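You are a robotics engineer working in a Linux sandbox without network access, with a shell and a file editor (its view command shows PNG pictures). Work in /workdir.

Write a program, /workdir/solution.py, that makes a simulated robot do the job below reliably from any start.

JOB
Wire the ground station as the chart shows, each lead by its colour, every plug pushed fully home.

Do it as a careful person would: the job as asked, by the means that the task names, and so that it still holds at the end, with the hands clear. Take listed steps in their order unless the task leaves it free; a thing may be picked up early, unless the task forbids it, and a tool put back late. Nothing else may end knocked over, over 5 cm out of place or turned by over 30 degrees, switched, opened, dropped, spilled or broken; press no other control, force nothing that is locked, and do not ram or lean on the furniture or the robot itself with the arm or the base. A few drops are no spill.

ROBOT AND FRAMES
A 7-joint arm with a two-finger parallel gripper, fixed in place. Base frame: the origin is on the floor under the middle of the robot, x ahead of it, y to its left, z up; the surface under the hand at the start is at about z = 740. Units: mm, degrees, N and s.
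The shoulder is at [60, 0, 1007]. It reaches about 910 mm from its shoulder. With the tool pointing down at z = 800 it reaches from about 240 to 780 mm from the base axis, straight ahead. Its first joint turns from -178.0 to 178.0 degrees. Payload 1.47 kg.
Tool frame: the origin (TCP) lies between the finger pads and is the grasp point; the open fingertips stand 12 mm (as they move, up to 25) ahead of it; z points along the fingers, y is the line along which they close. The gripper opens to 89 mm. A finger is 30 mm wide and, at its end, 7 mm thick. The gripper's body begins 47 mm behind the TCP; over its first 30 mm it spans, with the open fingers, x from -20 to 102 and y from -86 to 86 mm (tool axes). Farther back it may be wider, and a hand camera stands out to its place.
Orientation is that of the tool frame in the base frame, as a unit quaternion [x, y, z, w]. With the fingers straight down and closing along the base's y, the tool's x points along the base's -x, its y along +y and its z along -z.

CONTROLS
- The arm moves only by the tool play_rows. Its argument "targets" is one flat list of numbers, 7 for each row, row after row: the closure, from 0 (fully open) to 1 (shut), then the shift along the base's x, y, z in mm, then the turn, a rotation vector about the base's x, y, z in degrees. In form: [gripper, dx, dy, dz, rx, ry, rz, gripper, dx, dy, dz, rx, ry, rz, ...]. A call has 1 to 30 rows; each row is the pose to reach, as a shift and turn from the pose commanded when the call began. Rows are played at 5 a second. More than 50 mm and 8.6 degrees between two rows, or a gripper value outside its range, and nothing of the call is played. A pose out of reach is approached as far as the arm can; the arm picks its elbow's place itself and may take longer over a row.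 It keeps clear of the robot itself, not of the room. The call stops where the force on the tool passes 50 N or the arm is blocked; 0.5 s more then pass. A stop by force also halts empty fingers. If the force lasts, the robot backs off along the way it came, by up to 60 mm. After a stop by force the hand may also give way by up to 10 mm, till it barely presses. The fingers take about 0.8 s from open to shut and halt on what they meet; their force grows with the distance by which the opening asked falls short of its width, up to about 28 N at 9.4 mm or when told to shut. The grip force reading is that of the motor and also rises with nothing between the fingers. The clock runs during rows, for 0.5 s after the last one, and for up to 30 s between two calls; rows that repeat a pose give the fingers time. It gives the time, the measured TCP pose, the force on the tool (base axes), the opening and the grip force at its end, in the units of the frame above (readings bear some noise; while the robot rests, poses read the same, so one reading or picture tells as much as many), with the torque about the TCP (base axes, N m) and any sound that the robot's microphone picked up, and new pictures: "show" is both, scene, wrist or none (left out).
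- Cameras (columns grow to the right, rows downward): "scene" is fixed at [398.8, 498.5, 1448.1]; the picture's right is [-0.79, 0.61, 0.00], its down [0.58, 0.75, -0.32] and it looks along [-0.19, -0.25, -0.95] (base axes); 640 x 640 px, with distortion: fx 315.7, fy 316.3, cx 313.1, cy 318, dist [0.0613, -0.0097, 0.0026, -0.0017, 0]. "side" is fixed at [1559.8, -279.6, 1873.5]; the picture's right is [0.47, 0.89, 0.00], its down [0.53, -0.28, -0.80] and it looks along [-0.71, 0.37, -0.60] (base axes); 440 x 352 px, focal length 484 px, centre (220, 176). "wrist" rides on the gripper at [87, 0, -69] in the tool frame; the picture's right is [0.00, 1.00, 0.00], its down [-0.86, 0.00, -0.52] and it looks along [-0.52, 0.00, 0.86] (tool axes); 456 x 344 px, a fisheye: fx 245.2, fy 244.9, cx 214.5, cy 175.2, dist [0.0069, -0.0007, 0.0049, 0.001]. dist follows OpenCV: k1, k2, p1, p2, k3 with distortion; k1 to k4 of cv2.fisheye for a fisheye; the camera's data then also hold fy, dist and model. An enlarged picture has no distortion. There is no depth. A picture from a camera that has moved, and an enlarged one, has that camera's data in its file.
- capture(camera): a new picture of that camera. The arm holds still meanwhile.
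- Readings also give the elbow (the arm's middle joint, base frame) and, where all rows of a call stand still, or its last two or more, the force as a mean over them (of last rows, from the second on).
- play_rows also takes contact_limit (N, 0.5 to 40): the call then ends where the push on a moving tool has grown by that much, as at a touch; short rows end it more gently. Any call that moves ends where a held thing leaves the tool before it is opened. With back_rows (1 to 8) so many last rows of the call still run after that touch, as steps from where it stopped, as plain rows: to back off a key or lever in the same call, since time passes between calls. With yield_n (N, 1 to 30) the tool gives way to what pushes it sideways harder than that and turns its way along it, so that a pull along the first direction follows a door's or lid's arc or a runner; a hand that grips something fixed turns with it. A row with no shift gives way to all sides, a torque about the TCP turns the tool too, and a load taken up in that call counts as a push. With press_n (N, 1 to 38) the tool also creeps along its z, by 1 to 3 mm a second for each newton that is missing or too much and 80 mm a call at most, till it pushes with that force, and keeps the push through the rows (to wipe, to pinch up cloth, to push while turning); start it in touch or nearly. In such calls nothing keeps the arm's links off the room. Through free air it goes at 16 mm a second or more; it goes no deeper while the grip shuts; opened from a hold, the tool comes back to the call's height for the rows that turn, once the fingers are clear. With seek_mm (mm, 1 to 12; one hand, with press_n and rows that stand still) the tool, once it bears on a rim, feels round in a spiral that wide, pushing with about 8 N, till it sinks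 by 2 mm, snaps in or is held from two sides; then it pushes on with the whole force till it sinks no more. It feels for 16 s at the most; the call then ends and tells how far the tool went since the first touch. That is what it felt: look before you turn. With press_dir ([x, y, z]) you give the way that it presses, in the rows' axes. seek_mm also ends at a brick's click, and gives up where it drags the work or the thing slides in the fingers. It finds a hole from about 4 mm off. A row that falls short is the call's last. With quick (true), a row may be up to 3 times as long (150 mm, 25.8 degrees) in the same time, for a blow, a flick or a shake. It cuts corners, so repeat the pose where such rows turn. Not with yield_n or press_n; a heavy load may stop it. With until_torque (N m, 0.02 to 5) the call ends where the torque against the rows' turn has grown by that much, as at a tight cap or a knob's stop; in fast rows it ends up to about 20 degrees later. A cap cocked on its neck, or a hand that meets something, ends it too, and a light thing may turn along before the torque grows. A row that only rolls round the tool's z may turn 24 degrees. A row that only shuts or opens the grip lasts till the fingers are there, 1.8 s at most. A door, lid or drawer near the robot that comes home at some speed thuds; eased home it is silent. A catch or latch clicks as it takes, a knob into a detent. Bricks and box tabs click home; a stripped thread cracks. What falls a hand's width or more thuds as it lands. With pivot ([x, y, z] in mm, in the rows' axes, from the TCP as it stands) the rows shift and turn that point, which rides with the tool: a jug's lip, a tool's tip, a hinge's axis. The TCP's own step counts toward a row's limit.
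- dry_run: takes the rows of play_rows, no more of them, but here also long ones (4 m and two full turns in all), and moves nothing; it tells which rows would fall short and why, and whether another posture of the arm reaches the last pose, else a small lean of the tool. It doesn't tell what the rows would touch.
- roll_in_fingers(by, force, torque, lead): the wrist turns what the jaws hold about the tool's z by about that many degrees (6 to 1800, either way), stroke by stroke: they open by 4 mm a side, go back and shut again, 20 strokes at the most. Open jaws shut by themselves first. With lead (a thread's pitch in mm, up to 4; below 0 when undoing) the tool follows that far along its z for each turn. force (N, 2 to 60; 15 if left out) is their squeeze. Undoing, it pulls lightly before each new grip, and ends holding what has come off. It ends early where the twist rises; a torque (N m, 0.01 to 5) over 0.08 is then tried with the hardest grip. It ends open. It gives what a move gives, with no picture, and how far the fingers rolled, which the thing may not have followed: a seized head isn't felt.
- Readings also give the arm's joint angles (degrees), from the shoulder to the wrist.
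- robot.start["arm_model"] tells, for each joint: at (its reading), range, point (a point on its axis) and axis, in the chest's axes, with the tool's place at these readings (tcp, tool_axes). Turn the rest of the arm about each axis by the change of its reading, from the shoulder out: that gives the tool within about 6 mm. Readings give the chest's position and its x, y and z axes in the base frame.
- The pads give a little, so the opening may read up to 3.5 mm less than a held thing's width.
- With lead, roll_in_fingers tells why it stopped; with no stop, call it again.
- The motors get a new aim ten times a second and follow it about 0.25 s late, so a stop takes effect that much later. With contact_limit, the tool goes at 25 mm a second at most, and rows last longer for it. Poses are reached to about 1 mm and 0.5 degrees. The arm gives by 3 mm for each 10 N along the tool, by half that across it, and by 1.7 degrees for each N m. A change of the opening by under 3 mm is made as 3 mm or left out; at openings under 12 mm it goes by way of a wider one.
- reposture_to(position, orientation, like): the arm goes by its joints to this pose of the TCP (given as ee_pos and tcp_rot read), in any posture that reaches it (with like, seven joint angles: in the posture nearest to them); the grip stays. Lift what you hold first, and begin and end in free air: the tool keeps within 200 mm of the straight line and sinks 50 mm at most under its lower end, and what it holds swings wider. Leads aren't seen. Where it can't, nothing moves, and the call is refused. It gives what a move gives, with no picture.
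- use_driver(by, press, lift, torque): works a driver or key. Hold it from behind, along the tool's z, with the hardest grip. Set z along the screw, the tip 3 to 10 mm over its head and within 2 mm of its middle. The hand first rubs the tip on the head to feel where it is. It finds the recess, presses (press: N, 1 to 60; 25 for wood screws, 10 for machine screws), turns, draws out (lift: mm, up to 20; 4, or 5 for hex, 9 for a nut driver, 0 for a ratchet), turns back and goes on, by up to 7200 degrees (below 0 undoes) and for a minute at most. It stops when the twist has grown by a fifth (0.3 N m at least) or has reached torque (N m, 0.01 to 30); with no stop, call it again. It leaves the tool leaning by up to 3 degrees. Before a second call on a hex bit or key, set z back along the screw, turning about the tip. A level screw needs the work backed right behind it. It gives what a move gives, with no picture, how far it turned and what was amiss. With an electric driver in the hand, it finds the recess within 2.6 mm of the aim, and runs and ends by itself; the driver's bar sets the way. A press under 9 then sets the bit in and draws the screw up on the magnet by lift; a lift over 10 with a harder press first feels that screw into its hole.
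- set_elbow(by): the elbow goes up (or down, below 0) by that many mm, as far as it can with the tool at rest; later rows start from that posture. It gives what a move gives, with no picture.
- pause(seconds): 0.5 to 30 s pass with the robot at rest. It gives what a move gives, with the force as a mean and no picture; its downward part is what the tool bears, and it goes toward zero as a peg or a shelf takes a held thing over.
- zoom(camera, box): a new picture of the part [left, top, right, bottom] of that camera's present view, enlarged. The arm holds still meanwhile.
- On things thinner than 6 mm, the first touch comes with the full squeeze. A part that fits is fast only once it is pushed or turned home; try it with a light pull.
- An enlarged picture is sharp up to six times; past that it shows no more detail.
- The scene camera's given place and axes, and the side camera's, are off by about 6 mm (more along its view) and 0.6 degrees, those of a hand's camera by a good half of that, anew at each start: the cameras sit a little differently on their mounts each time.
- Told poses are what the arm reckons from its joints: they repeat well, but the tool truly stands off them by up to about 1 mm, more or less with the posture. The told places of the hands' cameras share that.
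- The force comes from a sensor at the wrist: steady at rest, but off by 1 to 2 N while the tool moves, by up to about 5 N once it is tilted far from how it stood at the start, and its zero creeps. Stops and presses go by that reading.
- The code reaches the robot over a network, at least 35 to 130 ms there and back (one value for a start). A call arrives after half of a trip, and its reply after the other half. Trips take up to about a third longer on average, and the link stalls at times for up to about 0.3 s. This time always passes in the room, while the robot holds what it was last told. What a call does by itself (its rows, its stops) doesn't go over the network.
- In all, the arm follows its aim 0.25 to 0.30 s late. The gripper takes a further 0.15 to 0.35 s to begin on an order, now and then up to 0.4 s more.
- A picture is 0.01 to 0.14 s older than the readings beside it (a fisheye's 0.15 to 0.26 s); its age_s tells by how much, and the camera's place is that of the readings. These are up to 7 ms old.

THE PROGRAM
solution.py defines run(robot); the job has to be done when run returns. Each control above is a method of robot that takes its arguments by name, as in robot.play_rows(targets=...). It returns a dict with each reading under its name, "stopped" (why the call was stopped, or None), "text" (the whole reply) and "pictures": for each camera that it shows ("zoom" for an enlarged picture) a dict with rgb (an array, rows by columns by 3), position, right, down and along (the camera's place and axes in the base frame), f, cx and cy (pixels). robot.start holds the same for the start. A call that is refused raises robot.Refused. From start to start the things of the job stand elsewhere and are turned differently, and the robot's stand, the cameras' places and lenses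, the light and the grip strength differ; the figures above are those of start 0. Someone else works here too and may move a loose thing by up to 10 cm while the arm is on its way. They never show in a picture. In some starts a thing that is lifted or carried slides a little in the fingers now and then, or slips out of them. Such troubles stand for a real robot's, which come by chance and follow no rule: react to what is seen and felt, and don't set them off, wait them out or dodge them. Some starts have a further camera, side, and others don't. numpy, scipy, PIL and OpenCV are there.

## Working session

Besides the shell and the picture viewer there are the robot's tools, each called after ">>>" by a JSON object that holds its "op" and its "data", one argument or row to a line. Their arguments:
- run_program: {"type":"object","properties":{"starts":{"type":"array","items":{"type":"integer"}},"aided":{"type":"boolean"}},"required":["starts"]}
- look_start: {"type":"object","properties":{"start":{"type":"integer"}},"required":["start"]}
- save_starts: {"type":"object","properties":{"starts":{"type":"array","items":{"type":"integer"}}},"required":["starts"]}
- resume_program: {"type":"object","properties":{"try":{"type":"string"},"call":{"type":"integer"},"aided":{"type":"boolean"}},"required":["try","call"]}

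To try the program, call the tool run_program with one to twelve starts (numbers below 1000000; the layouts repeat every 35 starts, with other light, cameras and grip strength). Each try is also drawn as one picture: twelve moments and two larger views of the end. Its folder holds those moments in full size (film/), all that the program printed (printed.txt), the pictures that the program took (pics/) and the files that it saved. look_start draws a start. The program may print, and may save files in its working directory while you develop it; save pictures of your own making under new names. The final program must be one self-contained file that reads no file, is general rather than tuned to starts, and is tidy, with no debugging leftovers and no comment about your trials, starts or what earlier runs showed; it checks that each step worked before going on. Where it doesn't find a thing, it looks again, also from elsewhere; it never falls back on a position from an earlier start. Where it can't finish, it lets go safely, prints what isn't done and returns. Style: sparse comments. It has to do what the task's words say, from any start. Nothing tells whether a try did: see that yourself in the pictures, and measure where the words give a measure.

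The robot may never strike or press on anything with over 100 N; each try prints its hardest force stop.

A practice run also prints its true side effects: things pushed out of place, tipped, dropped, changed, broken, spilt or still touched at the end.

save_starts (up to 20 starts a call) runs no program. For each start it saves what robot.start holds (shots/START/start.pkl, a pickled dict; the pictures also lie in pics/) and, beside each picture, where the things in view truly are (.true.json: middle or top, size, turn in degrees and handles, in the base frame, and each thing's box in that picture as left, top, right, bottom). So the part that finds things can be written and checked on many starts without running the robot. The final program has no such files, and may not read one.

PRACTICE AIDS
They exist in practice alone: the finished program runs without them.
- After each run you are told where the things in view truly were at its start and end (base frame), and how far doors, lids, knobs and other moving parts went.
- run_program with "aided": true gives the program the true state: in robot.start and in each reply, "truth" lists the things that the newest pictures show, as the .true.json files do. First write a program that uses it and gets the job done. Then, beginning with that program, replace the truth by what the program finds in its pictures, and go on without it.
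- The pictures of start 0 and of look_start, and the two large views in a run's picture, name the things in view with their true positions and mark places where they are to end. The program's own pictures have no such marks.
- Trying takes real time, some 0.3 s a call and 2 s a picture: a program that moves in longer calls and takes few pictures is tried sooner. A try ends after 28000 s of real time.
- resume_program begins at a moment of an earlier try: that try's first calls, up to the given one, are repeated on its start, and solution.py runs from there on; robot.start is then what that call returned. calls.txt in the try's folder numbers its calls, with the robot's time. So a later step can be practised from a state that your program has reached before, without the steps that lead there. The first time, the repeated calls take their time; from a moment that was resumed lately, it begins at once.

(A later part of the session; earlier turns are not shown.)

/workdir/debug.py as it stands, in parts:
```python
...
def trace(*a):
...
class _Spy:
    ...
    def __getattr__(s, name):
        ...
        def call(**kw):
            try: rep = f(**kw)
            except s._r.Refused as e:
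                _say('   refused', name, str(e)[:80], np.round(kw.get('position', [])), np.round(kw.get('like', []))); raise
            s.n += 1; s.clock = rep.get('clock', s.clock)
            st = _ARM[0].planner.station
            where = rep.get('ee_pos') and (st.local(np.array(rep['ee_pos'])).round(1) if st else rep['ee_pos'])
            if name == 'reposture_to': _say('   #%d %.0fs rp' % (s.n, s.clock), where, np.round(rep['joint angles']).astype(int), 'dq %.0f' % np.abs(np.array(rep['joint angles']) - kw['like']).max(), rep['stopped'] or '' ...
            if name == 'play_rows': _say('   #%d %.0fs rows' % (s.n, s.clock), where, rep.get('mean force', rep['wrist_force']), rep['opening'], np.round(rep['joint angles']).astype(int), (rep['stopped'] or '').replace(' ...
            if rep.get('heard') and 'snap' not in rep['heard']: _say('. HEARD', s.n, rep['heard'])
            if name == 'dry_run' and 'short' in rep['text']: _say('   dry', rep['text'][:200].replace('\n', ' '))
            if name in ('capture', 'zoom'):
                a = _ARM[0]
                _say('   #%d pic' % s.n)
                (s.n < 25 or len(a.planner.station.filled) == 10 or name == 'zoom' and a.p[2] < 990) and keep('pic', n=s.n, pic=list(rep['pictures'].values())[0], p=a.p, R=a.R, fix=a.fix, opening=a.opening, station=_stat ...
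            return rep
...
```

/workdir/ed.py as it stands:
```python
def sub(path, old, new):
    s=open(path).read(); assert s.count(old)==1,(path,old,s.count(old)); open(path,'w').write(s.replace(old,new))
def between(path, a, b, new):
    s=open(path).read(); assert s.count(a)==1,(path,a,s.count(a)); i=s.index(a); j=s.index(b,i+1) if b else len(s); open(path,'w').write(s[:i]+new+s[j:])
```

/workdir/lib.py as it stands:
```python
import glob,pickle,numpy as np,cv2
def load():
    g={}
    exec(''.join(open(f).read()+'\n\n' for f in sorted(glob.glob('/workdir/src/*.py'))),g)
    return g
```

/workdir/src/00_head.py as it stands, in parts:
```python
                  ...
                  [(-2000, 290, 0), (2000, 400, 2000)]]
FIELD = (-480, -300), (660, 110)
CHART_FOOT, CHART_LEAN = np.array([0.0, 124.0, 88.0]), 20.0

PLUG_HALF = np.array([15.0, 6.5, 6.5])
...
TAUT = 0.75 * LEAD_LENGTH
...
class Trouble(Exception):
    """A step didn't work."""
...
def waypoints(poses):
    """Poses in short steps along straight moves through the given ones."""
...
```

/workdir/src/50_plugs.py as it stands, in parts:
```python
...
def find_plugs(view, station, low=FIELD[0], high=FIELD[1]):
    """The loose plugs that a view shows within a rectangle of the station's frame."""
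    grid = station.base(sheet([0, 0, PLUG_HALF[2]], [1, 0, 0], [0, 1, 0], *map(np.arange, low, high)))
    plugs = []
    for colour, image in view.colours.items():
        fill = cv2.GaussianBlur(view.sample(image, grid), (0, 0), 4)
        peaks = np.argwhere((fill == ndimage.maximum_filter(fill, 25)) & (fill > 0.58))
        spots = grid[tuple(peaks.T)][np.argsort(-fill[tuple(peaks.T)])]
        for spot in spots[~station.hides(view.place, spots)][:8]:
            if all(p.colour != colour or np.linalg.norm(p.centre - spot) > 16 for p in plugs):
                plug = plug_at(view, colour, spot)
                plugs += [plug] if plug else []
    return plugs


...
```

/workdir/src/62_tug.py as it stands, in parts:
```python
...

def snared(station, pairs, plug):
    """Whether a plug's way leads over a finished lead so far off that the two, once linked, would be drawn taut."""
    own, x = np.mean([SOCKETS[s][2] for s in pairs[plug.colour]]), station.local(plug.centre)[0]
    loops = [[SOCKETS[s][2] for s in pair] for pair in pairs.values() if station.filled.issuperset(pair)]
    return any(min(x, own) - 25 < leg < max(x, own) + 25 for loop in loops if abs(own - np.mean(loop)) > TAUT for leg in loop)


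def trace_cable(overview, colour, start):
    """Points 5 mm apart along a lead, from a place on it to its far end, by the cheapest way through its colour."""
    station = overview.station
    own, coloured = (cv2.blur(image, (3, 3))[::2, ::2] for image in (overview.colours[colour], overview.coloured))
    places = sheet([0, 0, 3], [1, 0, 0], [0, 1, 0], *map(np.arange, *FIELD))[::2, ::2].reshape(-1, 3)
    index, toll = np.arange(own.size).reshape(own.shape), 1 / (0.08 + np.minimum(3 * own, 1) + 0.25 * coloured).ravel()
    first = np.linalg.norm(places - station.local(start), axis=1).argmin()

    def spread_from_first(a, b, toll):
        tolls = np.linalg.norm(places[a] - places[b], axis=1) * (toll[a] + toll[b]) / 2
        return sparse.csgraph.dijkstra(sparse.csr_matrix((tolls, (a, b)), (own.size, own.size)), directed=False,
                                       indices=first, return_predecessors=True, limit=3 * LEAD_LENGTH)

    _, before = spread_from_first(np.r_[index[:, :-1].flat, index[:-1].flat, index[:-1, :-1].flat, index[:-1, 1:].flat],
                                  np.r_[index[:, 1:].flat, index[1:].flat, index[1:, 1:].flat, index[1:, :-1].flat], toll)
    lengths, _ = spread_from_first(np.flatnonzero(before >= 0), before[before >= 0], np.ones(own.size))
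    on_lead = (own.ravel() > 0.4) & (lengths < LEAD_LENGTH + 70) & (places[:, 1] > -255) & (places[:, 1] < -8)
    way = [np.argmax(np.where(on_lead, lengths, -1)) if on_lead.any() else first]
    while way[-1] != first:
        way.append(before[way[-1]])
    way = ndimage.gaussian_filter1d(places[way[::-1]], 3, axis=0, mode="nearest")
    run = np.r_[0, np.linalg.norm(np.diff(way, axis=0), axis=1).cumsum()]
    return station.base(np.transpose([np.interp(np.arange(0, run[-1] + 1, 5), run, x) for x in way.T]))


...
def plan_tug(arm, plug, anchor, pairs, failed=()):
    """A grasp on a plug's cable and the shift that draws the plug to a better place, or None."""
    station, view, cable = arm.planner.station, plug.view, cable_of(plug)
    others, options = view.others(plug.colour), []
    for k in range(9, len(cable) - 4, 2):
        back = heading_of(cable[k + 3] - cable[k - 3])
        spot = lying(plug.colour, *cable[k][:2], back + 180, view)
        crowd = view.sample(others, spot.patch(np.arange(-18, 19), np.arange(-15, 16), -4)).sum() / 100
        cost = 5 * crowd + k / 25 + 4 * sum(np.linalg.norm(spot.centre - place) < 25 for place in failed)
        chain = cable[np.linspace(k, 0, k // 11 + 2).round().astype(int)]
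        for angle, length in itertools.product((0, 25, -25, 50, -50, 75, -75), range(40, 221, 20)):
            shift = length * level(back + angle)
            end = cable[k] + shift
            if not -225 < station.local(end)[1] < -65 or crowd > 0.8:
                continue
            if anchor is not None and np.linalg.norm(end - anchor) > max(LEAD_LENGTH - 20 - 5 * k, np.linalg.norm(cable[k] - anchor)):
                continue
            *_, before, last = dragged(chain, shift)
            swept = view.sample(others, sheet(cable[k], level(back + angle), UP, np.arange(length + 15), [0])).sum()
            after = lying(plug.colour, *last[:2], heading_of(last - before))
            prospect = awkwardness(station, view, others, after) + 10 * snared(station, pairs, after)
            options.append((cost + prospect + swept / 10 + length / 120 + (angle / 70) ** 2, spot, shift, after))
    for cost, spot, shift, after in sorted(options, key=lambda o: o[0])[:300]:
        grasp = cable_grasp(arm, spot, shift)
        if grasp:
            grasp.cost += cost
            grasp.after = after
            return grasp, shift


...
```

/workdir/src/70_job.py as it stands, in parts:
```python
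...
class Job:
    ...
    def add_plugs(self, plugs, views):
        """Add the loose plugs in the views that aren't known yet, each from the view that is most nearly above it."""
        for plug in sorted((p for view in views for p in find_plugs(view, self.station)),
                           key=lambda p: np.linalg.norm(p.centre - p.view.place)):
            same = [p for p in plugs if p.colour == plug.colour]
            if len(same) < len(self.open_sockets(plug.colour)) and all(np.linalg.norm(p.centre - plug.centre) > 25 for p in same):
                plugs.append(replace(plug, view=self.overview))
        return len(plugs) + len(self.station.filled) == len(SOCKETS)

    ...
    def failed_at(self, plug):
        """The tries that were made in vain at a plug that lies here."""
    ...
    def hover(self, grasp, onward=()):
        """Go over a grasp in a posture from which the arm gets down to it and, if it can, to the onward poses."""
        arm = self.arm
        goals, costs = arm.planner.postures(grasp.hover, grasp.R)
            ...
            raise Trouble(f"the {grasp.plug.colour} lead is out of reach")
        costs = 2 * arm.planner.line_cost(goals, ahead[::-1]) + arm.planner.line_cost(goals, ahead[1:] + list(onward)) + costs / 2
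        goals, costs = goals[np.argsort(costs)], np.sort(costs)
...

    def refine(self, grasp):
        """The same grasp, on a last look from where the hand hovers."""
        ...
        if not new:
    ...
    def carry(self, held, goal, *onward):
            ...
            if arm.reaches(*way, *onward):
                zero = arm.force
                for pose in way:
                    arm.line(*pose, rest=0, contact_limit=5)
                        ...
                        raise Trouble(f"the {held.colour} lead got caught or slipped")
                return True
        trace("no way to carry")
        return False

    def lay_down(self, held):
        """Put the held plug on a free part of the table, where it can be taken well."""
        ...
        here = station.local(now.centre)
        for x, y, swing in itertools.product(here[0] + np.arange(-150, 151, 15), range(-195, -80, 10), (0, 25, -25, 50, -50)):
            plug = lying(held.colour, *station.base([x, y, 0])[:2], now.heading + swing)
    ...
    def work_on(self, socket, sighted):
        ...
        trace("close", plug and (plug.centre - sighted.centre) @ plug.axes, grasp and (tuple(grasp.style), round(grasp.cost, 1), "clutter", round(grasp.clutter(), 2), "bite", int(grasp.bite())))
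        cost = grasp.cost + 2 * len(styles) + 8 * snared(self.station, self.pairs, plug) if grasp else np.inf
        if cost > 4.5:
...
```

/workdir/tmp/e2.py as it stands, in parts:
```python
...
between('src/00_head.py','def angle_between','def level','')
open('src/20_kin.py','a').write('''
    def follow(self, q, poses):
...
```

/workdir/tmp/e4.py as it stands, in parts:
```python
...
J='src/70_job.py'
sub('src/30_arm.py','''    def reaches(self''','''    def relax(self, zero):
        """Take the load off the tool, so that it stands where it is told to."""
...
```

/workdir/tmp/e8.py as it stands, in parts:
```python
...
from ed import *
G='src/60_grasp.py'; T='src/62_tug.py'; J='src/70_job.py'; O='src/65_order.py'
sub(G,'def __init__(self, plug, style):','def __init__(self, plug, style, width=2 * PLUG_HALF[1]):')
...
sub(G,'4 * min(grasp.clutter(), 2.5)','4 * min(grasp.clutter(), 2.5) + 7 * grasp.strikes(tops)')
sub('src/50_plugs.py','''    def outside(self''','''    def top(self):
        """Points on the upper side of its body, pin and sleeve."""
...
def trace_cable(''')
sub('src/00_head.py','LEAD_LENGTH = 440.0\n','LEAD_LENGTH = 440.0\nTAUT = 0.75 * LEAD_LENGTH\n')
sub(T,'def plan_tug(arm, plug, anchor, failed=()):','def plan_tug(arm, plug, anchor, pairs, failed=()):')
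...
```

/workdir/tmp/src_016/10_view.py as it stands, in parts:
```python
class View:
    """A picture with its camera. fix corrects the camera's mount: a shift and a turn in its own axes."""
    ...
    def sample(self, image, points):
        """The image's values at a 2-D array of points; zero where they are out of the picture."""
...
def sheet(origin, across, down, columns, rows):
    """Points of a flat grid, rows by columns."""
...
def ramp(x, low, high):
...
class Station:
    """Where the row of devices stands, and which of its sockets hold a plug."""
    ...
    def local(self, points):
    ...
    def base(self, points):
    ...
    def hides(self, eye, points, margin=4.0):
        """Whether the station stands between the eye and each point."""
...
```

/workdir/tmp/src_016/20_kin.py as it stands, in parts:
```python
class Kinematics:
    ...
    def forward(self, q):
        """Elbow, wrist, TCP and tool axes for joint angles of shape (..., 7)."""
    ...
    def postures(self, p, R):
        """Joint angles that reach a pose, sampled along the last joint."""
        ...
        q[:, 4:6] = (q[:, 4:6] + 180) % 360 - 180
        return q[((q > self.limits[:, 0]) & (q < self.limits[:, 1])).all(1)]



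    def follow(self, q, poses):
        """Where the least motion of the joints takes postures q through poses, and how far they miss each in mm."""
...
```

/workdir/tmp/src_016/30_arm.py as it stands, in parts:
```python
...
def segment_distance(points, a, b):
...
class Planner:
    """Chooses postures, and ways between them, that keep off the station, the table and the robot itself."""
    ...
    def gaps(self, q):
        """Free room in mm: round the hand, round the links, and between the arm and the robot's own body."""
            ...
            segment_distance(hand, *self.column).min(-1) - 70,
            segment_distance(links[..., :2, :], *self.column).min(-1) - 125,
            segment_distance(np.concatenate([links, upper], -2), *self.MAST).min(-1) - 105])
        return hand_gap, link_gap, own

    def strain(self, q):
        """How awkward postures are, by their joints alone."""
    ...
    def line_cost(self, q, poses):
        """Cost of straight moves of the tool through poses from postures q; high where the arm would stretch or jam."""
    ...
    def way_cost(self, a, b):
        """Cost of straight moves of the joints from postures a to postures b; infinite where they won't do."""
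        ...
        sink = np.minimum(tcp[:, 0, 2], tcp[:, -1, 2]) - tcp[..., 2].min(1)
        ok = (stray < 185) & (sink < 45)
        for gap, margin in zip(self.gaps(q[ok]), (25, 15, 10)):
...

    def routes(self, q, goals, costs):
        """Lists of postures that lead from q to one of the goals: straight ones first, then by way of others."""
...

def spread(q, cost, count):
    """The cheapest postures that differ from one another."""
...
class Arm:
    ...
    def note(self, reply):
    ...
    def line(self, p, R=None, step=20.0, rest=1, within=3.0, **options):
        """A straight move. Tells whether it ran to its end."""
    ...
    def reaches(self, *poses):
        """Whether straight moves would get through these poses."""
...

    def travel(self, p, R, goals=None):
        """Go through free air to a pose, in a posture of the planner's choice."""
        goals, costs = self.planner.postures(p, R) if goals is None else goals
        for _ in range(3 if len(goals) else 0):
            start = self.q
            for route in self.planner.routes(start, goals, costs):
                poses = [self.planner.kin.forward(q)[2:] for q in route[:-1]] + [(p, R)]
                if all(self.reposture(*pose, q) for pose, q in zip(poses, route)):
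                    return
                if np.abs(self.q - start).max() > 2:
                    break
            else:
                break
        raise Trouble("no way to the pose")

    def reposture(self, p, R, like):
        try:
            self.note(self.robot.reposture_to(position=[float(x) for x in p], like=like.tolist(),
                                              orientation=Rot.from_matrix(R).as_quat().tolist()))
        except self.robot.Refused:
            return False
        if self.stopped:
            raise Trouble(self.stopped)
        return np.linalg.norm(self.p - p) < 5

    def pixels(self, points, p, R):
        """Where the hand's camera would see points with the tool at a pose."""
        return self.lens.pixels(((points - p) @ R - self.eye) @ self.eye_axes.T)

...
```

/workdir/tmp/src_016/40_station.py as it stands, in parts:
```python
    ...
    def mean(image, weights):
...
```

```bash
cd /workdir && cp -r src tmp/src_018 && python3 - <<'P'
from ed import *
f='src/30_arm.py'
sub(f,"""            segment_distance(links[..., :2, :], *self.column).min(-1) - 125,
""","""            segment_distance(links[..., :2, :], *self.column).min(-1) - 125,
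            segment_distance(hand, *self.MAST).min(-1) - 55,
""")
sub(f,"ok = (stray < 185) & (sink < 45)","ok = (stray < 172) & (sink < 40)")
between(f,"    def routes(self","def spread(",'''    def route(self, q, goals, costs):
        """Postures that lead from q to one of the goals, straight or by way of others; none if there is no way."""
        direct = costs + self.way_cost(q[None], goals)
        for stops in () if direct.min() < costs.min() + 5 else (1, 1, 2, 2, 3, 3, 4):
            pick = self.dice.integers(min(len(goals), 12), size=700)
            t = np.linspace(0, 1, stops + 2)[:, None]
            detour = self.dice.normal(size=(len(pick), 1, 7)) + 0.4 * self.dice.normal(size=(len(pick), stops + 2, 7))
            detour *= self.dice.uniform(2, 35, (len(pick), 1, 1)) * np.sin(np.pi * t)
            paths = np.clip(q + t * (goals[pick] - q)[:, None] + detour, *self.kin.limits.T)
            total = costs[pick] + self.stop_cost(paths[:, 1:-1]).max(1)
            for k in range(stops + 1):
                alive = np.argsort(total)[:min(np.isfinite(total).sum(), 250)]
                paths, total = paths[alive], total[alive] + self.way_cost(paths[alive, k], paths[alive, k + 1])
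            if np.isfinite(total).any() and total.min() < direct.min():
                return list(paths[total.argmin(), 1:])
        return [goals[direct.argmin()]] if np.isfinite(direct.min()) else []

    def stop_cost(self, q):
        """Cost of postures on the way: they should have room, and keep the hand over the front of the table."""
        room, tcp = np.min(self.gaps(q), 0), self.kin.forward(q)[2]
        astray = ramp(np.abs(self.station.local(tcp)[..., 1] + 180), 150, 400) if self.station else 0
        return np.where(room > 25, 3 * ramp(room, 80, 25) + 5 * astray + self.strain(q) / 3, np.inf)


''')
between(f,"    def travel(self","    def pixels(self",'''    def travel(self, p, R, goals=None):
        """Go through free air to a pose, in a posture of the planner's choice. A way that is left is planned anew."""
        goals, costs = self.planner.postures(p, R) if goals is None else goals
        refusals = 0
        for _ in range(6):
            route = self.planner.route(self.q, goals, costs) if len(goals) and refusals < 3 else []
            if not route:
                break
            *stops, goal = route
            try:
                if all(self.reposture(*self.planner.kin.forward(q)[2:], q) for q in stops):
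                    self.reposture(p, R, goal)
                    return
            except self.robot.Refused:
                refusals += 1
                others = np.abs(goals - goal).max(1) > 20
                goals, costs = goals[others], costs[others]
        raise Trouble("no way to the pose")

    def reposture(self, p, R, like):
        """Tells whether the arm took the posture that was asked for."""
        self.note(self.robot.reposture_to(position=[float(x) for x in p], like=like.tolist(),
                                          orientation=Rot.from_matrix(R).as_quat().tolist()))
        if self.stopped or np.linalg.norm(self.p - p) > 8:
            raise Trouble(self.stopped or "the arm fell short of its pose")
        return np.abs(self.q - like).max() < 12

''')
sub('src/20_kin.py',"""(q < self.limits[:, 1])).all(1)]



""","""(q < self.limits[:, 1])).all(1)]

""")
f='src/70_job.py'
between(f,"        costs = 2 * arm.planner.line_cost","    def refine",'''        further = np.minimum(arm.planner.line_cost(goals, ahead[1:] + list(onward)), 9)
        costs = 2 * arm.planner.line_cost(goals, ahead[::-1]) + further + costs / 2
        order = np.argsort(costs)[:np.sum(costs < costs.min() + 7)]
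        trace("hover costs", costs[order][:3], further[order][:3])
        for _ in range(3):
            arm.travel(grasp.hover, grasp.R, (goals[order], costs[order]))
            if arm.reaches(*ahead, *onward):
                return
            trace("hover posture won't do")
            order = order[(np.abs(goals[order] - arm.q).max(1) > 40) & (further[order] < 9)]
            if not len(order):
                break
        if not arm.reaches(*ahead):
            raise Trouble(f"the arm doesn't reach the {grasp.plug.colour} lead")

''')
between(f,"                zero = arm.force\n                for pose in way:","                return True\n",'''                for goal in way:
                    for pose in waypoints([(arm.p, arm.R), goal])[:0:-6][::-1]:
                        self.carry_to(pose, held.colour)
''')
sub(f,'''    def lay_down(self, held):''','''    def carry_to(self, pose, colour):
        """A stretch that is short, since the force reading drifts as the tool turns."""
        arm, zero = self.arm, self.arm.force
        arm.line(*pose, rest=0, contact_limit=5)
        if arm.stopped and arm.opening > PLUG_HALF[1] and np.linalg.norm(arm.force - zero) < 4:
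            trace("carry goes on", arm.force - zero)
            arm.line(*pose, rest=0, contact_limit=5)
        if arm.stopped:
            trace("carry stopped", arm.stopped, arm.force - zero)
            raise Trouble(f"the {colour} lead got caught or slipped")

    def lay_down(self, held):''')
sub(f,"range(-195, -80, 10)","range(-185, -80, 10)")
sub(f,"""                           key=lambda p: np.linalg.norm(p.centre - p.view.place)):""",
"""                           key=lambda p: (len(self.failed_at(p)) // 2, np.linalg.norm(p.centre - p.view.place))):""")
sub(f,"8 * snared(self.station, self.pairs, plug)","8 * snared(self.station, self.pairs, plug, 0)")
f='src/62_tug.py'
sub(f,"def snared(station, pairs, plug):","def snared(station, pairs, plug, margin):")
sub(f,"    return any(min(x, own) - 25 < leg < max(x, own) + 25 for loop in loops if abs(own - np.mean(loop)) > TAUT for leg in loop)",
"    legs = [leg for loop in loops if abs(own - np.mean(loop)) > TAUT for leg in loop]\n    return any(min(x, own) - margin < leg < max(x, own) + margin for leg in legs)")
sub(f,"snared(station, pairs, after)","snared(station, pairs, after, 25)")
sub(f,"(places[:, 1] > -255)","(places[:, 1] > TABLE_EDGE)")
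sub('src/00_head.py',"FIELD = (-480, -300), (660, 110)\n","FIELD = (-480, -300), (660, 110)\nTABLE_EDGE = -252.0\n")
f='src/50_plugs.py'
sub(f,"        for spot in spots[~station.hides(view.place, spots)][:8]:","        for spot in spots[~station.hides(view.place, spots) & (station.local(spots)[:, 1] > TABLE_EDGE + 3)][:8]:")
sub('debug.py',"'dq %.0f' % np.abs(np.array(rep['joint angles']) - kw['like']).max(),","'dq %.0f' % np.abs(np.array(rep['joint angles']) - kw['like']).max(), np.round(kw['like']) if np.abs(np.array(rep['joint angles']) - kw['like']).max() > 12 else '',")
P
grep -n "snared" src/*.py; python3 ortho.py runs/018_start28 8 14
```

```text
src/62_tug.py:9:def snared(station, pairs, plug, margin):
src/62_tug.py:91:            prospect = awkwardness(station, view, others, after) + 10 * snared(station, pairs, after, 25)
src/70_job.py:452:        cost = grasp.cost + 2 * len(styles) + 8 * snared(self.station, self.pairs, plug, 0) if grasp else np.inf
16
```

View /workdir/tmp/m.png

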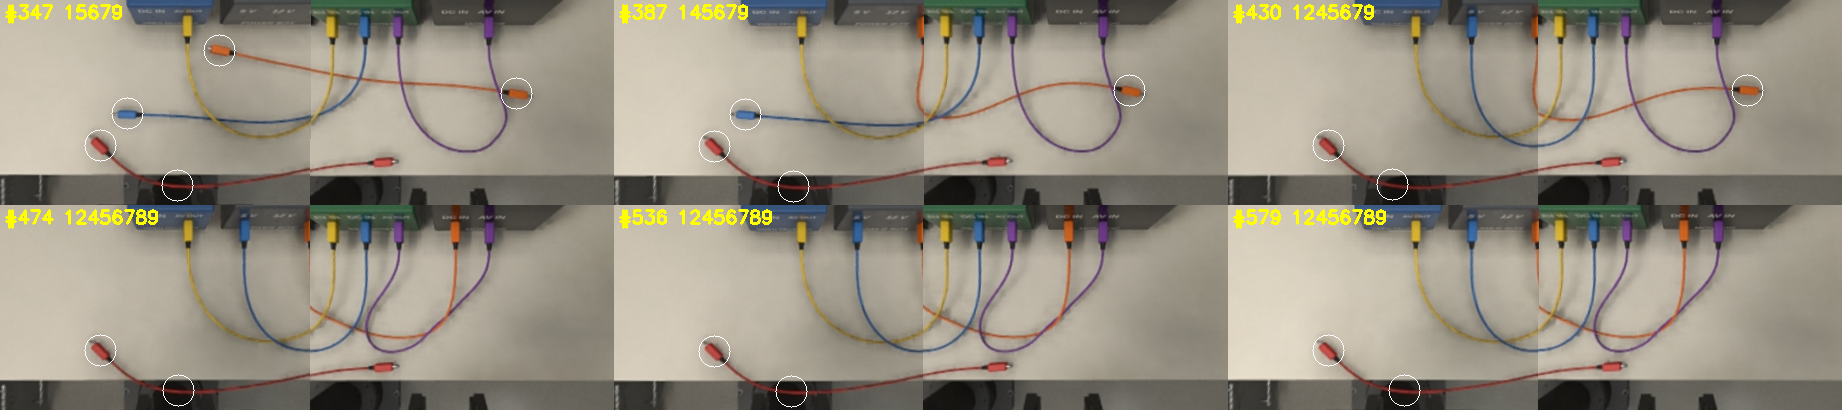

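```bash
cd /workdir && cat > tmp/t21.py <<'P'
import sys; sys.path.insert(0,'/workdir')
from lib import *
G=load(); globals().update({k:v for k,v in G.items() if not k.startswith('__')})
for run in sorted(glob.glob('runs/01[678]*')):
    L=[e for t,e in pickle.load(open(f'{run}/log.pkl','rb')) if t=='survey']
    e=L[0]; st=Station(*e['station'][:3]); out=[]
    for p in e['pics'][:2]:
        v=View(p,e['fix']); x=st.local(v.place)[0]
        ys=np.arange(-180,-330,-1.)
        g=st.base(sheet([0,0,0],[1,0,0],[0,1,0],np.arange(x-100,x+100,4),ys))
        im=np.median(v.sample(v.rgb,g).mean(2),1)
        d=im[:-4]-im[4:]; out.append(ys[2+d.argmax()])
    print(run,st.origin.round(),out,[round(st.local(p)[1]) for c,p,h in e['plugs'] if st.local(p)[1]<-200])
P
python3 tmp/t21.py
```

```text
runs/016_start1 [ 440. -260.  740.] [np.float64(-244.0), np.float64(-313.0)] [-211]
runs/016_start2 [209. 539. 740.] [np.float64(-244.0), np.float64(-244.0)] []
runs/016_start22 [211. 540. 740.] [np.float64(-244.0), np.float64(-244.0)] []
runs/016_start5 [259. 488. 740.] [np.float64(-245.0), np.float64(-326.0)] [-213]
runs/016_start6 [210. 540. 740.] [np.float64(-244.0), np.float64(-243.0)] [-207, -208]
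runs/016_start9 [258. 490. 740.] [np.float64(-244.0), np.float64(-212.0)] [-214, -206]
runs/017_start10 [209. 540. 740.] [np.float64(-245.0), np.float64(-320.0)] [-213]
runs/017_start11 [110. 589. 740.] [np.float64(-245.0), np.float64(-243.0)] [-210, -203]
runs/017_start12 [ 440. -261.  740.] [np.float64(-245.0), np.float64(-252.0)] [-211]
runs/017_start13 [210. 541. 740.] [np.float64(-243.0), np.float64(-243.0)] [-201]
runs/017_start14 [259. 490. 740.] [np.float64(-244.0), np.float64(-317.0)] [-208]
runs/017_start16 [210. 489. 740.] [np.float64(-244.0), np.float64(-312.0)] []
runs/018_start17 [208. 540. 740.] [np.float64(-243.0), np.float64(-244.0)] [-204, -208]
runs/018_start19 [ 440. -160.  740.] [np.float64(-244.0), np.float64(-196.0)] [-204]
runs/018_start20 [259. 489. 740.] [np.float64(-243.0), np.float64(-311.0)] [-211]
runs/018_start21 [160. 488. 740.] [np.float64(-242.0), np.float64(-242.0)] [-216]
runs/018_start23 [209. 540. 740.] [np.float64(-243.0), np.float64(-243.0)] [-215, -200, -215]
runs/018_start24 [ 440. -261.  740.] [np.float64(-243.0), np.float64(-323.0)] [-202]
runs/018_start26 [ 440. -260.  740.] [np.float64(-244.0), np.float64(-319.0)] []
runs/018_start28 [160. 540. 740.] [np.float64(-243.0), np.float64(-243.0)] [-212, -223, -219]
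```

```bash
cd /workdir && python3 - <<'P'
from ed import *
sub('src/00_head.py',"TABLE_EDGE = -252.0","TABLE_EDGE = -244.0")
f='src/62_tug.py'
sub(f,"""        cost = 5 * crowd + k / 25""","""        if crowd > 0.8 or station.local(spot.centre)[1] < TABLE_EDGE + 8:
            continue
        cost = 5 * crowd + k / 25""")
sub(f,"            if not -225 < station.local(end)[1] < -65 or crowd > 0.8:","            if not TABLE_EDGE + 20 < station.local(end)[1] < -65:")
P
./build.sh debug.py && cat > tmp/t22.py <<'P'
import sys,time; sys.path.insert(0,'/workdir')
from lib import *
G=load(); G['trace']=lambda *a:None; G['keep']=lambda *a,**k:None; globals().update({k:v for k,v in G.items() if not k.startswith('__')})
np.set_printoptions(precision=1,suppress=True,linewidth=200)
import re
# replay all repostures of some runs through the new router
for run in sys.argv[1:]:
    s=int(run.split('start')[1])%35
    start=pickle.load(open(f'/workdir/shots/{s}/start.pkl','rb'))
    e=[e for t,e in pickle.load(open(f'{run}/log.pkl','rb')) if t=='survey'][0]
    P=Planner(start); P.station=Station(*e['station'][:3])
    qs=[];prev=None;legs=[]
    L=[l for l in open(run+'/trace.txt') if ' rp ' in l or ' rows ' in l or 'pic' in l]
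    for i,l in enumerate(L):
        m=re.findall(r'\[([-\d\s]+)\]',l); m=[x for x in m if len(x.split())==7]
        if not m: continue
        q=np.array(m[0].split(),float)
        if ' rp ' in l and i+1<len(L) and ' rp ' in L[i+1]: continue
        if ' rp ' in l and prev is not None: legs.append((prev,q))
        prev=q
    n=[];t=time.time()
    for a,b in legs:
        p,R=P.kin.forward(b)[2:]
        goals,costs=P.postures(p,R)
        n.append(len(P.route(a,goals,costs)) if len(goals) else -1)
    print(run,len(legs),np.unique(n,return_counts=True),round(time.time()-t,1))
P
python3 tmp/t22.py runs/018_start28 runs/018_start19 runs/018_start21 runs/017_start11
```

```text
1832 solution.py
runs/018_start28 103 (array([-1,  1,  2,  3]), array([ 6, 84, 11,  2])) 6.8
runs/018_start19 59 (array([1, 2]), array([49, 10])) 5.3
runs/018_start21 62 (array([1, 2, 3]), array([55,  6,  1])) 3.4
runs/017_start11 63 (array([1, 2]), array([52, 11])) 4.4
```

```bash
cd /workdir && wc -l src/*.py && wc -c solution.py
```

```text
  120 src/00_head.py
  145 src/10_view.py
   67 src/20_kin.py
  264 src/30_arm.py
  171 src/40_station.py
  117 src/50_plugs.py
  183 src/60_grasp.py
  108 src/62_tug.py
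   83 src/65_order.py
  505 src/70_job.py
 1763 total
93998 solution.py
```

>>> {"op": "run_program", "data": {
  "starts": [28,29,32,33,15,27,30,31]
}}

```text
start 28: the program ran to its end; ended at 994 s after 626 calls; force stops 0; side effects: none; picture: runs/019_start28/film.png
truly, at the start (base frame, mm): red lead middle [136.0, 324.0, 743.0]; red plug middle [-107.0, 320.0, 746.0], turned 92.0 degrees; red plug middle [378.0, 316.0, 746.0], turned -95.0 degrees; yellow lead middle [263.0, 342.0, 743.0]; yellow plug middle [19.0, 357.0, 746.0], turned 87.0 degrees; yellow plug middle [508.0, 327.0, 746.0], turned -94.0 degrees; blue lead middle [163.0, 389.0, 743.0]; blue plug middle [-80.0, 394.0, 746.0], turned 89.0 degrees; blue plug middle [406.0, 385.0, 746.0], turned -91.0 degrees; orange lead middle [320.0, 466.0, 743.0]; orange plug middle [79.0, 500.0, 746.0], turned 82.0 degrees; orange plug middle [560.0, 432.0, 746.0], turned -98.0 degrees; purple lead middle [130.0, 512.0, 743.0]; purple plug middle [-114.0, 533.0, 746.0], turned 85.0 degrees; purple plug middle [374.0, 491.0, 746.0], turned -95.0 degrees
truly, at the end (base frame, mm): red lead middle [85.0, 407.0, 757.0]; red plug middle [-20.0, 525.0, 780.0], turned 0.0 degrees; red plug middle [160.0, 525.0, 780.0], turned 0.0 degrees; yellow lead middle [157.0, 412.0, 758.0]; yellow plug middle [30.0, 527.0, 780.0], turned 0.0 degrees; yellow plug middle [284.0, 527.0, 780.0], turned 0.0 degrees; blue lead middle [218.0, 408.0, 758.0]; blue plug middle [112.0, 525.0, 780.0], turned 0.0 degrees; blue plug middle [332.0, 525.0, 780.0], turned 0.0 degrees; orange lead middle [304.0, 434.0, 756.0]; orange plug middle [208.0, 525.0, 780.0], turned -1.0 degrees; orange plug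 middle [462.0, 525.0, 780.0], turned 0.0 degrees; purple lead middle [444.0, 410.0, 765.0]; purple plug middle [380.0, 527.0, 780.0], turned 0.0 degrees; purple plug middle [512.0, 527.0, 780.0], turned 0.0 degrees
All leads are plugged in as the chart shows.

start 29: the program ran to its end; ended at 3381 s after 2062 calls; force stops 0; side effects: none; picture: runs/019_start29/film.png
truly, at the start (base frame, mm): red lead middle [308.0, 297.0, 743.0]; red plug middle [66.0, 315.0, 746.0], turned 86.0 degrees; red plug middle [550.0, 279.0, 746.0], turned -94.0 degrees; yellow lead middle [542.0, 354.0, 743.0]; yellow plug middle [301.0, 311.0, 746.0], turned 100.0 degrees; yellow plug middle [782.0, 398.0, 746.0], turned -81.0 degrees; blue lead middle [278.0, 422.0, 743.0]; blue plug middle [36.0, 399.0, 746.0], turned 94.0 degrees; blue plug middle [519.0, 450.0, 746.0], turned -85.0 degrees; orange lead middle [430.0, 417.0, 744.0]; orange plug middle [194.0, 367.0, 746.0], turned 98.0 degrees; orange plug middle [669.0, 450.0, 746.0], turned -80.0 degrees; purple lead middle [401.0, 375.0, 744.0]; purple plug middle [161.0, 419.0, 747.0], turned 85.0 degrees; purple plug middle [643.0, 338.0, 747.0], turned -97.0 degrees
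truly, at the end (base frame, mm): red lead middle [229.0, 354.0, 756.0]; red plug middle [130.0, 475.0, 780.0], turned 0.0 degrees; red plug middle [310.0, 475.0, 780.0], turned 0.0 degrees; yellow lead middle [315.0, 366.0, 759.0]; yellow plug middle [180.0, 477.0, 780.0], turned 0.0 degrees; yellow plug middle [434.0, 477.0, 780.0], turned 0.0 degrees; blue lead middle [355.0, 360.0, 758.0]; blue plug middle [262.0, 475.0, 780.0], turned 178.0 degrees; blue plug middle [482.0, 475.0, 780.0], turned 33.0 degrees; orange lead middle [485.0, 362.0, 758.0]; orange plug middle [358.0, 475.0, 780.0], turned 0.0 degrees; orange plug middle [612.0, 475.0, 780.0], turned 0.0 degrees; purple lead middle [587.0, 351.0, 758.0]; purple plug middle [530.0, 477.0, 780.0], turned 0.0 degrees; purple plug middle [662.0, 477.0, 780.0], turned 0.0 degrees
All leads are plugged in as the chart shows.

start 32: the program ran to its end; ended at 767 s after 488 calls; force stops 0; side effects: none; picture: runs/019_start32/film.png
truly, at the start (base frame, mm): red lead middle [156.0, 343.0, 743.0]; red plug middle [-87.0, 339.0, 746.0], turned 91.0 degrees; red plug middle [399.0, 348.0, 746.0], turned -89.0 degrees; yellow lead middle [392.0, 430.0, 743.0]; yellow plug middle [147.0, 417.0, 746.0], turned 93.0 degrees; yellow plug middle [636.0, 443.0, 746.0], turned -87.0 degrees; blue lead middle [128.0, 446.0, 743.0]; blue plug middle [-110.0, 401.0, 746.0], turned 106.0 degrees; blue plug middle [358.0, 514.0, 748.0], turned -69.0 degrees; orange lead middle [337.0, 502.0, 743.0]; orange plug middle [94.0, 495.0, 746.0], turned 92.0 degrees; orange plug middle [579.0, 510.0, 746.0], turned -88.0 degrees; purple lead middle [188.0, 473.0, 744.0]; purple plug middle [-56.0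, 493.0, 746.0], turned 86.0 degrees; purple plug middle [431.0, 470.0, 746.0], turned -81.0 degrees
truly, at the end (base frame, mm): red lead middle [99.0, 414.0, 757.0]; red plug middle [-20.0, 524.0, 780.0], turned 0.0 degrees; red plug middle [160.0, 525.0, 780.0], turned 1.0 degrees; yellow lead middle [172.0, 417.0, 757.0]; yellow plug middle [30.0, 527.0, 780.0], turned 0.0 degrees; yellow plug middle [284.0, 526.0, 780.0], turned 0.0 degrees; blue lead middle [195.0, 417.0, 757.0]; blue plug middle [112.0, 525.0, 780.0], turned 0.0 degrees; blue plug middle [332.0, 525.0, 780.0], turned 0.0 degrees; orange lead middle [303.0, 430.0, 757.0]; orange plug middle [208.0, 525.0, 780.0], turned -1.0 degrees; orange plug middle [462.0, 524.0, 780.0], turned -47.0 degrees; purple lead middle [387.0, 433.0, 759.0]; purple plug middle [380.0, 527.0, 780.0], turned 0.0 degrees; purple plug middle [512.0, 527.0, 780.0], turned 0.0 degrees
All leads are plugged in as the chart shows.

start 33: the program ran to its end; ended at 1009 s after 626 calls; force stops 0; side effects: none; picture: runs/019_start33/film.png
truly, at the start (base frame, mm): red lead middle [218.0, 300.0, 743.0]; red plug middle [-24.0, 304.0, 746.0], turned 89.0 degrees; red plug middle [461.0, 297.0, 746.0], turned -91.0 degrees; yellow lead middle [313.0, 373.0, 744.0]; yellow plug middle [75.0, 317.0, 746.0], turned 98.0 degrees; yellow plug middle [551.0, 429.0, 746.0], turned -79.0 degrees; blue lead middle [239.0, 333.0, 743.0]; blue plug middle [-3.0, 324.0, 746.0], turned 96.0 degrees; blue plug middle [482.0, 335.0, 746.0], turned -90.0 degrees; orange lead middle [323.0, 359.0, 743.0]; orange plug middle [83.0, 372.0, 747.0], turned 97.0 degrees; orange plug middle [563.0, 357.0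, 746.0], turned -82.0 degrees; purple lead middle [118.0, 369.0, 743.0]; purple plug middle [-119.0, 304.0, 746.0], turned 105.0 degrees; purple plug middle [355.0, 431.0, 746.0], turned -75.0 degrees
truly, at the end (base frame, mm): red lead middle [71.0, 353.0, 758.0]; red plug middle [-20.0, 474.0, 780.0], turned 0.0 degrees; red plug middle [160.0, 475.0, 780.0], turned 0.0 degrees; yellow lead middle [179.0, 369.0, 759.0]; yellow plug middle [30.0, 477.0, 780.0], turned 0.0 degrees; yellow plug middle [284.0, 477.0, 780.0], turned 0.0 degrees; blue lead middle [210.0, 359.0, 756.0]; blue plug middle [112.0, 475.0, 780.0], turned 0.0 degrees; blue plug middle [332.0, 475.0, 780.0], turned 0.0 degrees; orange lead middle [339.0, 369.0, 762.0]; orange plug middle [208.0, 474.0, 780.0], turned 0.0 degrees; orange plug middle [462.0, 475.0, 780.0], turned 0.0 degrees; purple lead middle [387.0, 378.0, 763.0]; purple plug middle [380.0, 477.0, 780.0], turned -1.0 degrees; purple plug middle [512.0, 477.0, 780.0], turned 0.0 degrees
All leads are plugged in as the chart shows.

start 15: the program ran to its end; ended at 994 s after 609 calls; force stops 0; side effects: none; picture: runs/019_start15/film.png
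truly, at the start (base frame, mm): red lead middle [132.0, 394.0, 743.0]; red plug middle [-110.0, 405.0, 746.0], turned 91.0 degrees; red plug middle [373.0, 389.0, 746.0], turned -82.0 degrees; yellow lead middle [383.0, 404.0, 744.0]; yellow plug middle [166.0, 316.0, 747.0], turned 131.0 degrees; yellow plug middle [624.0, 411.0, 746.0], turned -92.0 degrees; blue lead middle [205.0, 359.0, 743.0]; blue plug middle [-37.0, 353.0, 749.0], turned 93.0 degrees; blue plug middle [448.0, 357.0, 749.0], turned -90.0 degrees; orange lead middle [313.0, 394.0, 743.0]; orange plug middle [75.0, 439.0, 746.0], turned 88.0 degrees; orange plug middle [550.0, 344.0, 746.0], turned -102.0 degrees; purple lead middle [94.0, 405.0, 744.0]; purple plug middle [-141.0, 342.0, 746.0], turned 100.0 degrees; purple plug middle [332.0, 450.0, 746.0], turned -89.0 degrees
truly, at the end (base frame, mm): red lead middle [146.0, 411.0, 769.0]; red plug middle [-20.0, 475.0, 780.0], turned 1.0 degrees; red plug middle [160.0, 475.0, 780.0], turned 1.0 degrees; yellow lead middle [162.0, 384.0, 760.0]; yellow plug middle [30.0, 477.0, 780.0], turned 0.0 degrees; yellow plug middle [284.0, 477.0, 780.0], turned 0.0 degrees; blue lead middle [189.0, 371.0, 760.0]; blue plug middle [112.0, 475.0, 780.0], turned 0.0 degrees; blue plug middle [332.0, 475.0, 780.0], turned 0.0 degrees; orange lead middle [313.0, 383.0, 773.0]; orange plug middle [208.0, 475.0, 780.0], turned 0.0 degrees; orange plug middle [462.0, 474.0, 780.0], turned 0.0 degrees; purple lead middle [363.0, 407.0, 768.0]; purple plug middle [379.0, 477.0, 780.0], turned -1.0 degrees; purple plug middle [511.0, 477.0, 780.0], turned -1.0 degrees
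All leads are plugged in as the chart shows.

start 27: the program ran to its end; ended at 868 s after 539 calls; force stops 0; side effects: none; picture: runs/019_start27/film.png
truly, at the start (base frame, mm): red lead middle [175.0, 379.0, 743.0]; red plug middle [-68.0, 373.0, 746.0], turned 92.0 degrees; red plug middle [418.0, 385.0, 746.0], turned -89.0 degrees; yellow lead middle [324.0, 428.0, 743.0]; yellow plug middle [80.0, 408.0, 746.0], turned 95.0 degrees; yellow plug middle [568.0, 447.0, 746.0], turned -86.0 degrees; blue lead middle [316.0, 543.0, 743.0]; blue plug middle [73.0, 553.0, 746.0], turned 88.0 degrees; blue plug middle [558.0, 534.0, 746.0], turned -92.0 degrees; orange lead middle [228.0, 565.0, 743.0]; orange plug middle [-15.0, 567.0, 746.0], turned 90.0 degrees; orange plug middle [471.0, 563.0, 746.0], turned -90.0 degrees; purple lead middle [145.0, 533.0, 743.0]; purple plug middle [-99.0, 557.0, 746.0], turned 85.0 degrees; purple plug middle [389.0, 510.0, 746.0], turned -96.0 degrees
truly, at the end (base frame, mm): red lead middle [68.0, 453.0, 758.0]; red plug middle [-20.0, 575.0, 780.0], turned 0.0 degrees; red plug middle [160.0, 575.0, 780.0], turned 0.0 degrees; yellow lead middle [159.0, 463.0, 758.0]; yellow plug middle [30.0, 577.0, 780.0], turned 0.0 degrees; yellow plug middle [284.0, 577.0, 780.0], turned 0.0 degrees; blue lead middle [280.0, 500.0, 760.0]; blue plug middle [112.0, 575.0, 780.0], turned 1.0 degrees; blue plug middle [332.0, 575.0, 780.0], turned 0.0 degrees; orange lead middle [320.0, 469.0, 757.0]; orange plug middle [208.0, 575.0, 780.0], turned 0.0 degrees; orange plug middle [462.0, 575.0, 780.0], turned -1.0 degrees; purple lead middle [381.0, 483.0, 761.0]; purple plug middle [380.0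, 577.0, 780.0], turned 0.0 degrees; purple plug middle [511.0, 577.0, 780.0], turned -1.0 degrees
All leads are plugged in as the chart shows.

start 30: the program ran to its end; ended at 904 s after 561 calls; force stops 0; side effects: none; picture: runs/019_start30/film.png
truly, at the start (base frame, mm): red lead middle [245.0, 346.0, 743.0]; red plug middle [3.0, 355.0, 746.0], turned 88.0 degrees; red plug middle [488.0, 346.0, 746.0], turned -87.0 degrees; yellow lead middle [347.0, 326.0, 743.0]; yellow plug middle [102.0, 321.0, 746.0], turned 91.0 degrees; yellow plug middle [592.0, 331.0, 746.0], turned -88.0 degrees; blue lead middle [247.0, 393.0, 743.0]; blue plug middle [4.0, 386.0, 746.0], turned 92.0 degrees; blue plug middle [490.0, 400.0, 746.0], turned -88.0 degrees; orange lead middle [349.0, 474.0, 743.0]; orange plug middle [106.0, 478.0, 746.0], turned 89.0 degrees; orange plug middle [592.0, 471.0, 746.0], turned -89.0 degrees; purple lead middle [249.0, 486.0, 743.0]; purple plug middle [4.0, 492.0, 746.0], turned 89.0 degrees; purple plug middle [494.0, 480.0, 746.0], turned -91.0 degrees
truly, at the end (base frame, mm): red lead middle [123.0, 403.0, 758.0]; red plug middle [30.0, 524.0, 780.0], turned 0.0 degrees; red plug middle [210.0, 525.0, 780.0], turned 0.0 degrees; yellow lead middle [208.0, 412.0, 758.0]; yellow plug middle [80.0, 526.0, 780.0], turned 0.0 degrees; yellow plug middle [334.0, 527.0, 780.0], turned 0.0 degrees; blue lead middle [273.0, 407.0, 759.0]; blue plug middle [162.0, 525.0, 780.0], turned 0.0 degrees; blue plug middle [382.0, 524.0, 780.0], turned 0.0 degrees; orange lead middle [393.0, 413.0, 759.0]; orange plug middle [258.0, 525.0, 780.0], turned 0.0 degrees; orange plug middle [512.0, 524.0,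 781.0], turned 0.0 degrees; purple lead middle [456.0, 415.0, 759.0]; purple plug middle [430.0, 527.0, 780.0], turned 0.0 degrees; purple plug middle [562.0, 527.0, 780.0], turned 0.0 degrees
All leads are plugged in as the chart shows.

start 31: the program ran to its end; ended at 983 s after 620 calls; force stops 1, the hardest at 50 N; side effects: none; picture: runs/019_start31/film.png
truly, at the start (base frame, mm): red lead middle [293.0, -265.0, 743.0]; red plug middle [266.0, -24.0, 746.0], turned 6.0 degrees; red plug middle [316.0, -507.0, 746.0], turned -174.0 degrees; yellow lead middle [259.0, -480.0, 743.0]; yellow plug middle [281.0, -236.0, 747.0], turned -10.0 degrees; yellow plug middle [249.0, -725.0, 746.0], turned 177.0 degrees; blue lead middle [276.0, -369.0, 743.0]; blue plug middle [257.0, -127.0, 746.0], turned 4.0 degrees; blue plug middle [294.0, -611.0, 746.0], turned -176.0 degrees; orange lead middle [411.0, -508.0, 743.0]; orange plug middle [408.0, -265.0, 746.0], turned 0.0 degrees; orange plug middle [415.0, -751.0, 746.0], turned -179.0 degrees; purple lead middle [397.0, -321.0, 743.0]; purple plug middle [405.0, -76.0, 746.0], turned -2.0 degrees; purple plug middle [391.0, -566.0, 746.0], turned 178.0 degrees
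truly, at the end (base frame, mm): red lead middle [353.0, -284.0, 759.0]; red plug middle [425.0, -130.0, 780.0], turned -90.0 degrees; red plug middle [424.0, -311.0, 780.0], turned -87.0 degrees; yellow lead middle [321.0, -287.0, 757.0]; yellow plug middle [427.0, -180.0, 780.0], turned -90.0 degrees; yellow plug middle [427.0, -434.0, 780.0], turned -90.0 degrees; blue lead middle [323.0, -407.0, 761.0]; blue plug middle [425.0, -262.0, 780.0], turned -90.0 degrees; blue plug middle [424.0, -482.0, 780.0], turned -90.0 degrees; orange lead middle [333.0, -482.0, 757.0]; orange plug middle [425.0, -358.0, 780.0], turned -90.0 degrees; orange plug middle [425.0, -612.0, 781.0], turned -169.0 degrees; purple lead middle [363.0, -513.0, 772.0]; purple plug middle [427.0, -530.0, 780.0], turned -91.0 degrees; purple plug middle [427.0, -661.0, 780.0], turned -92.0 degrees
All leads are plugged in as the chart shows.
```

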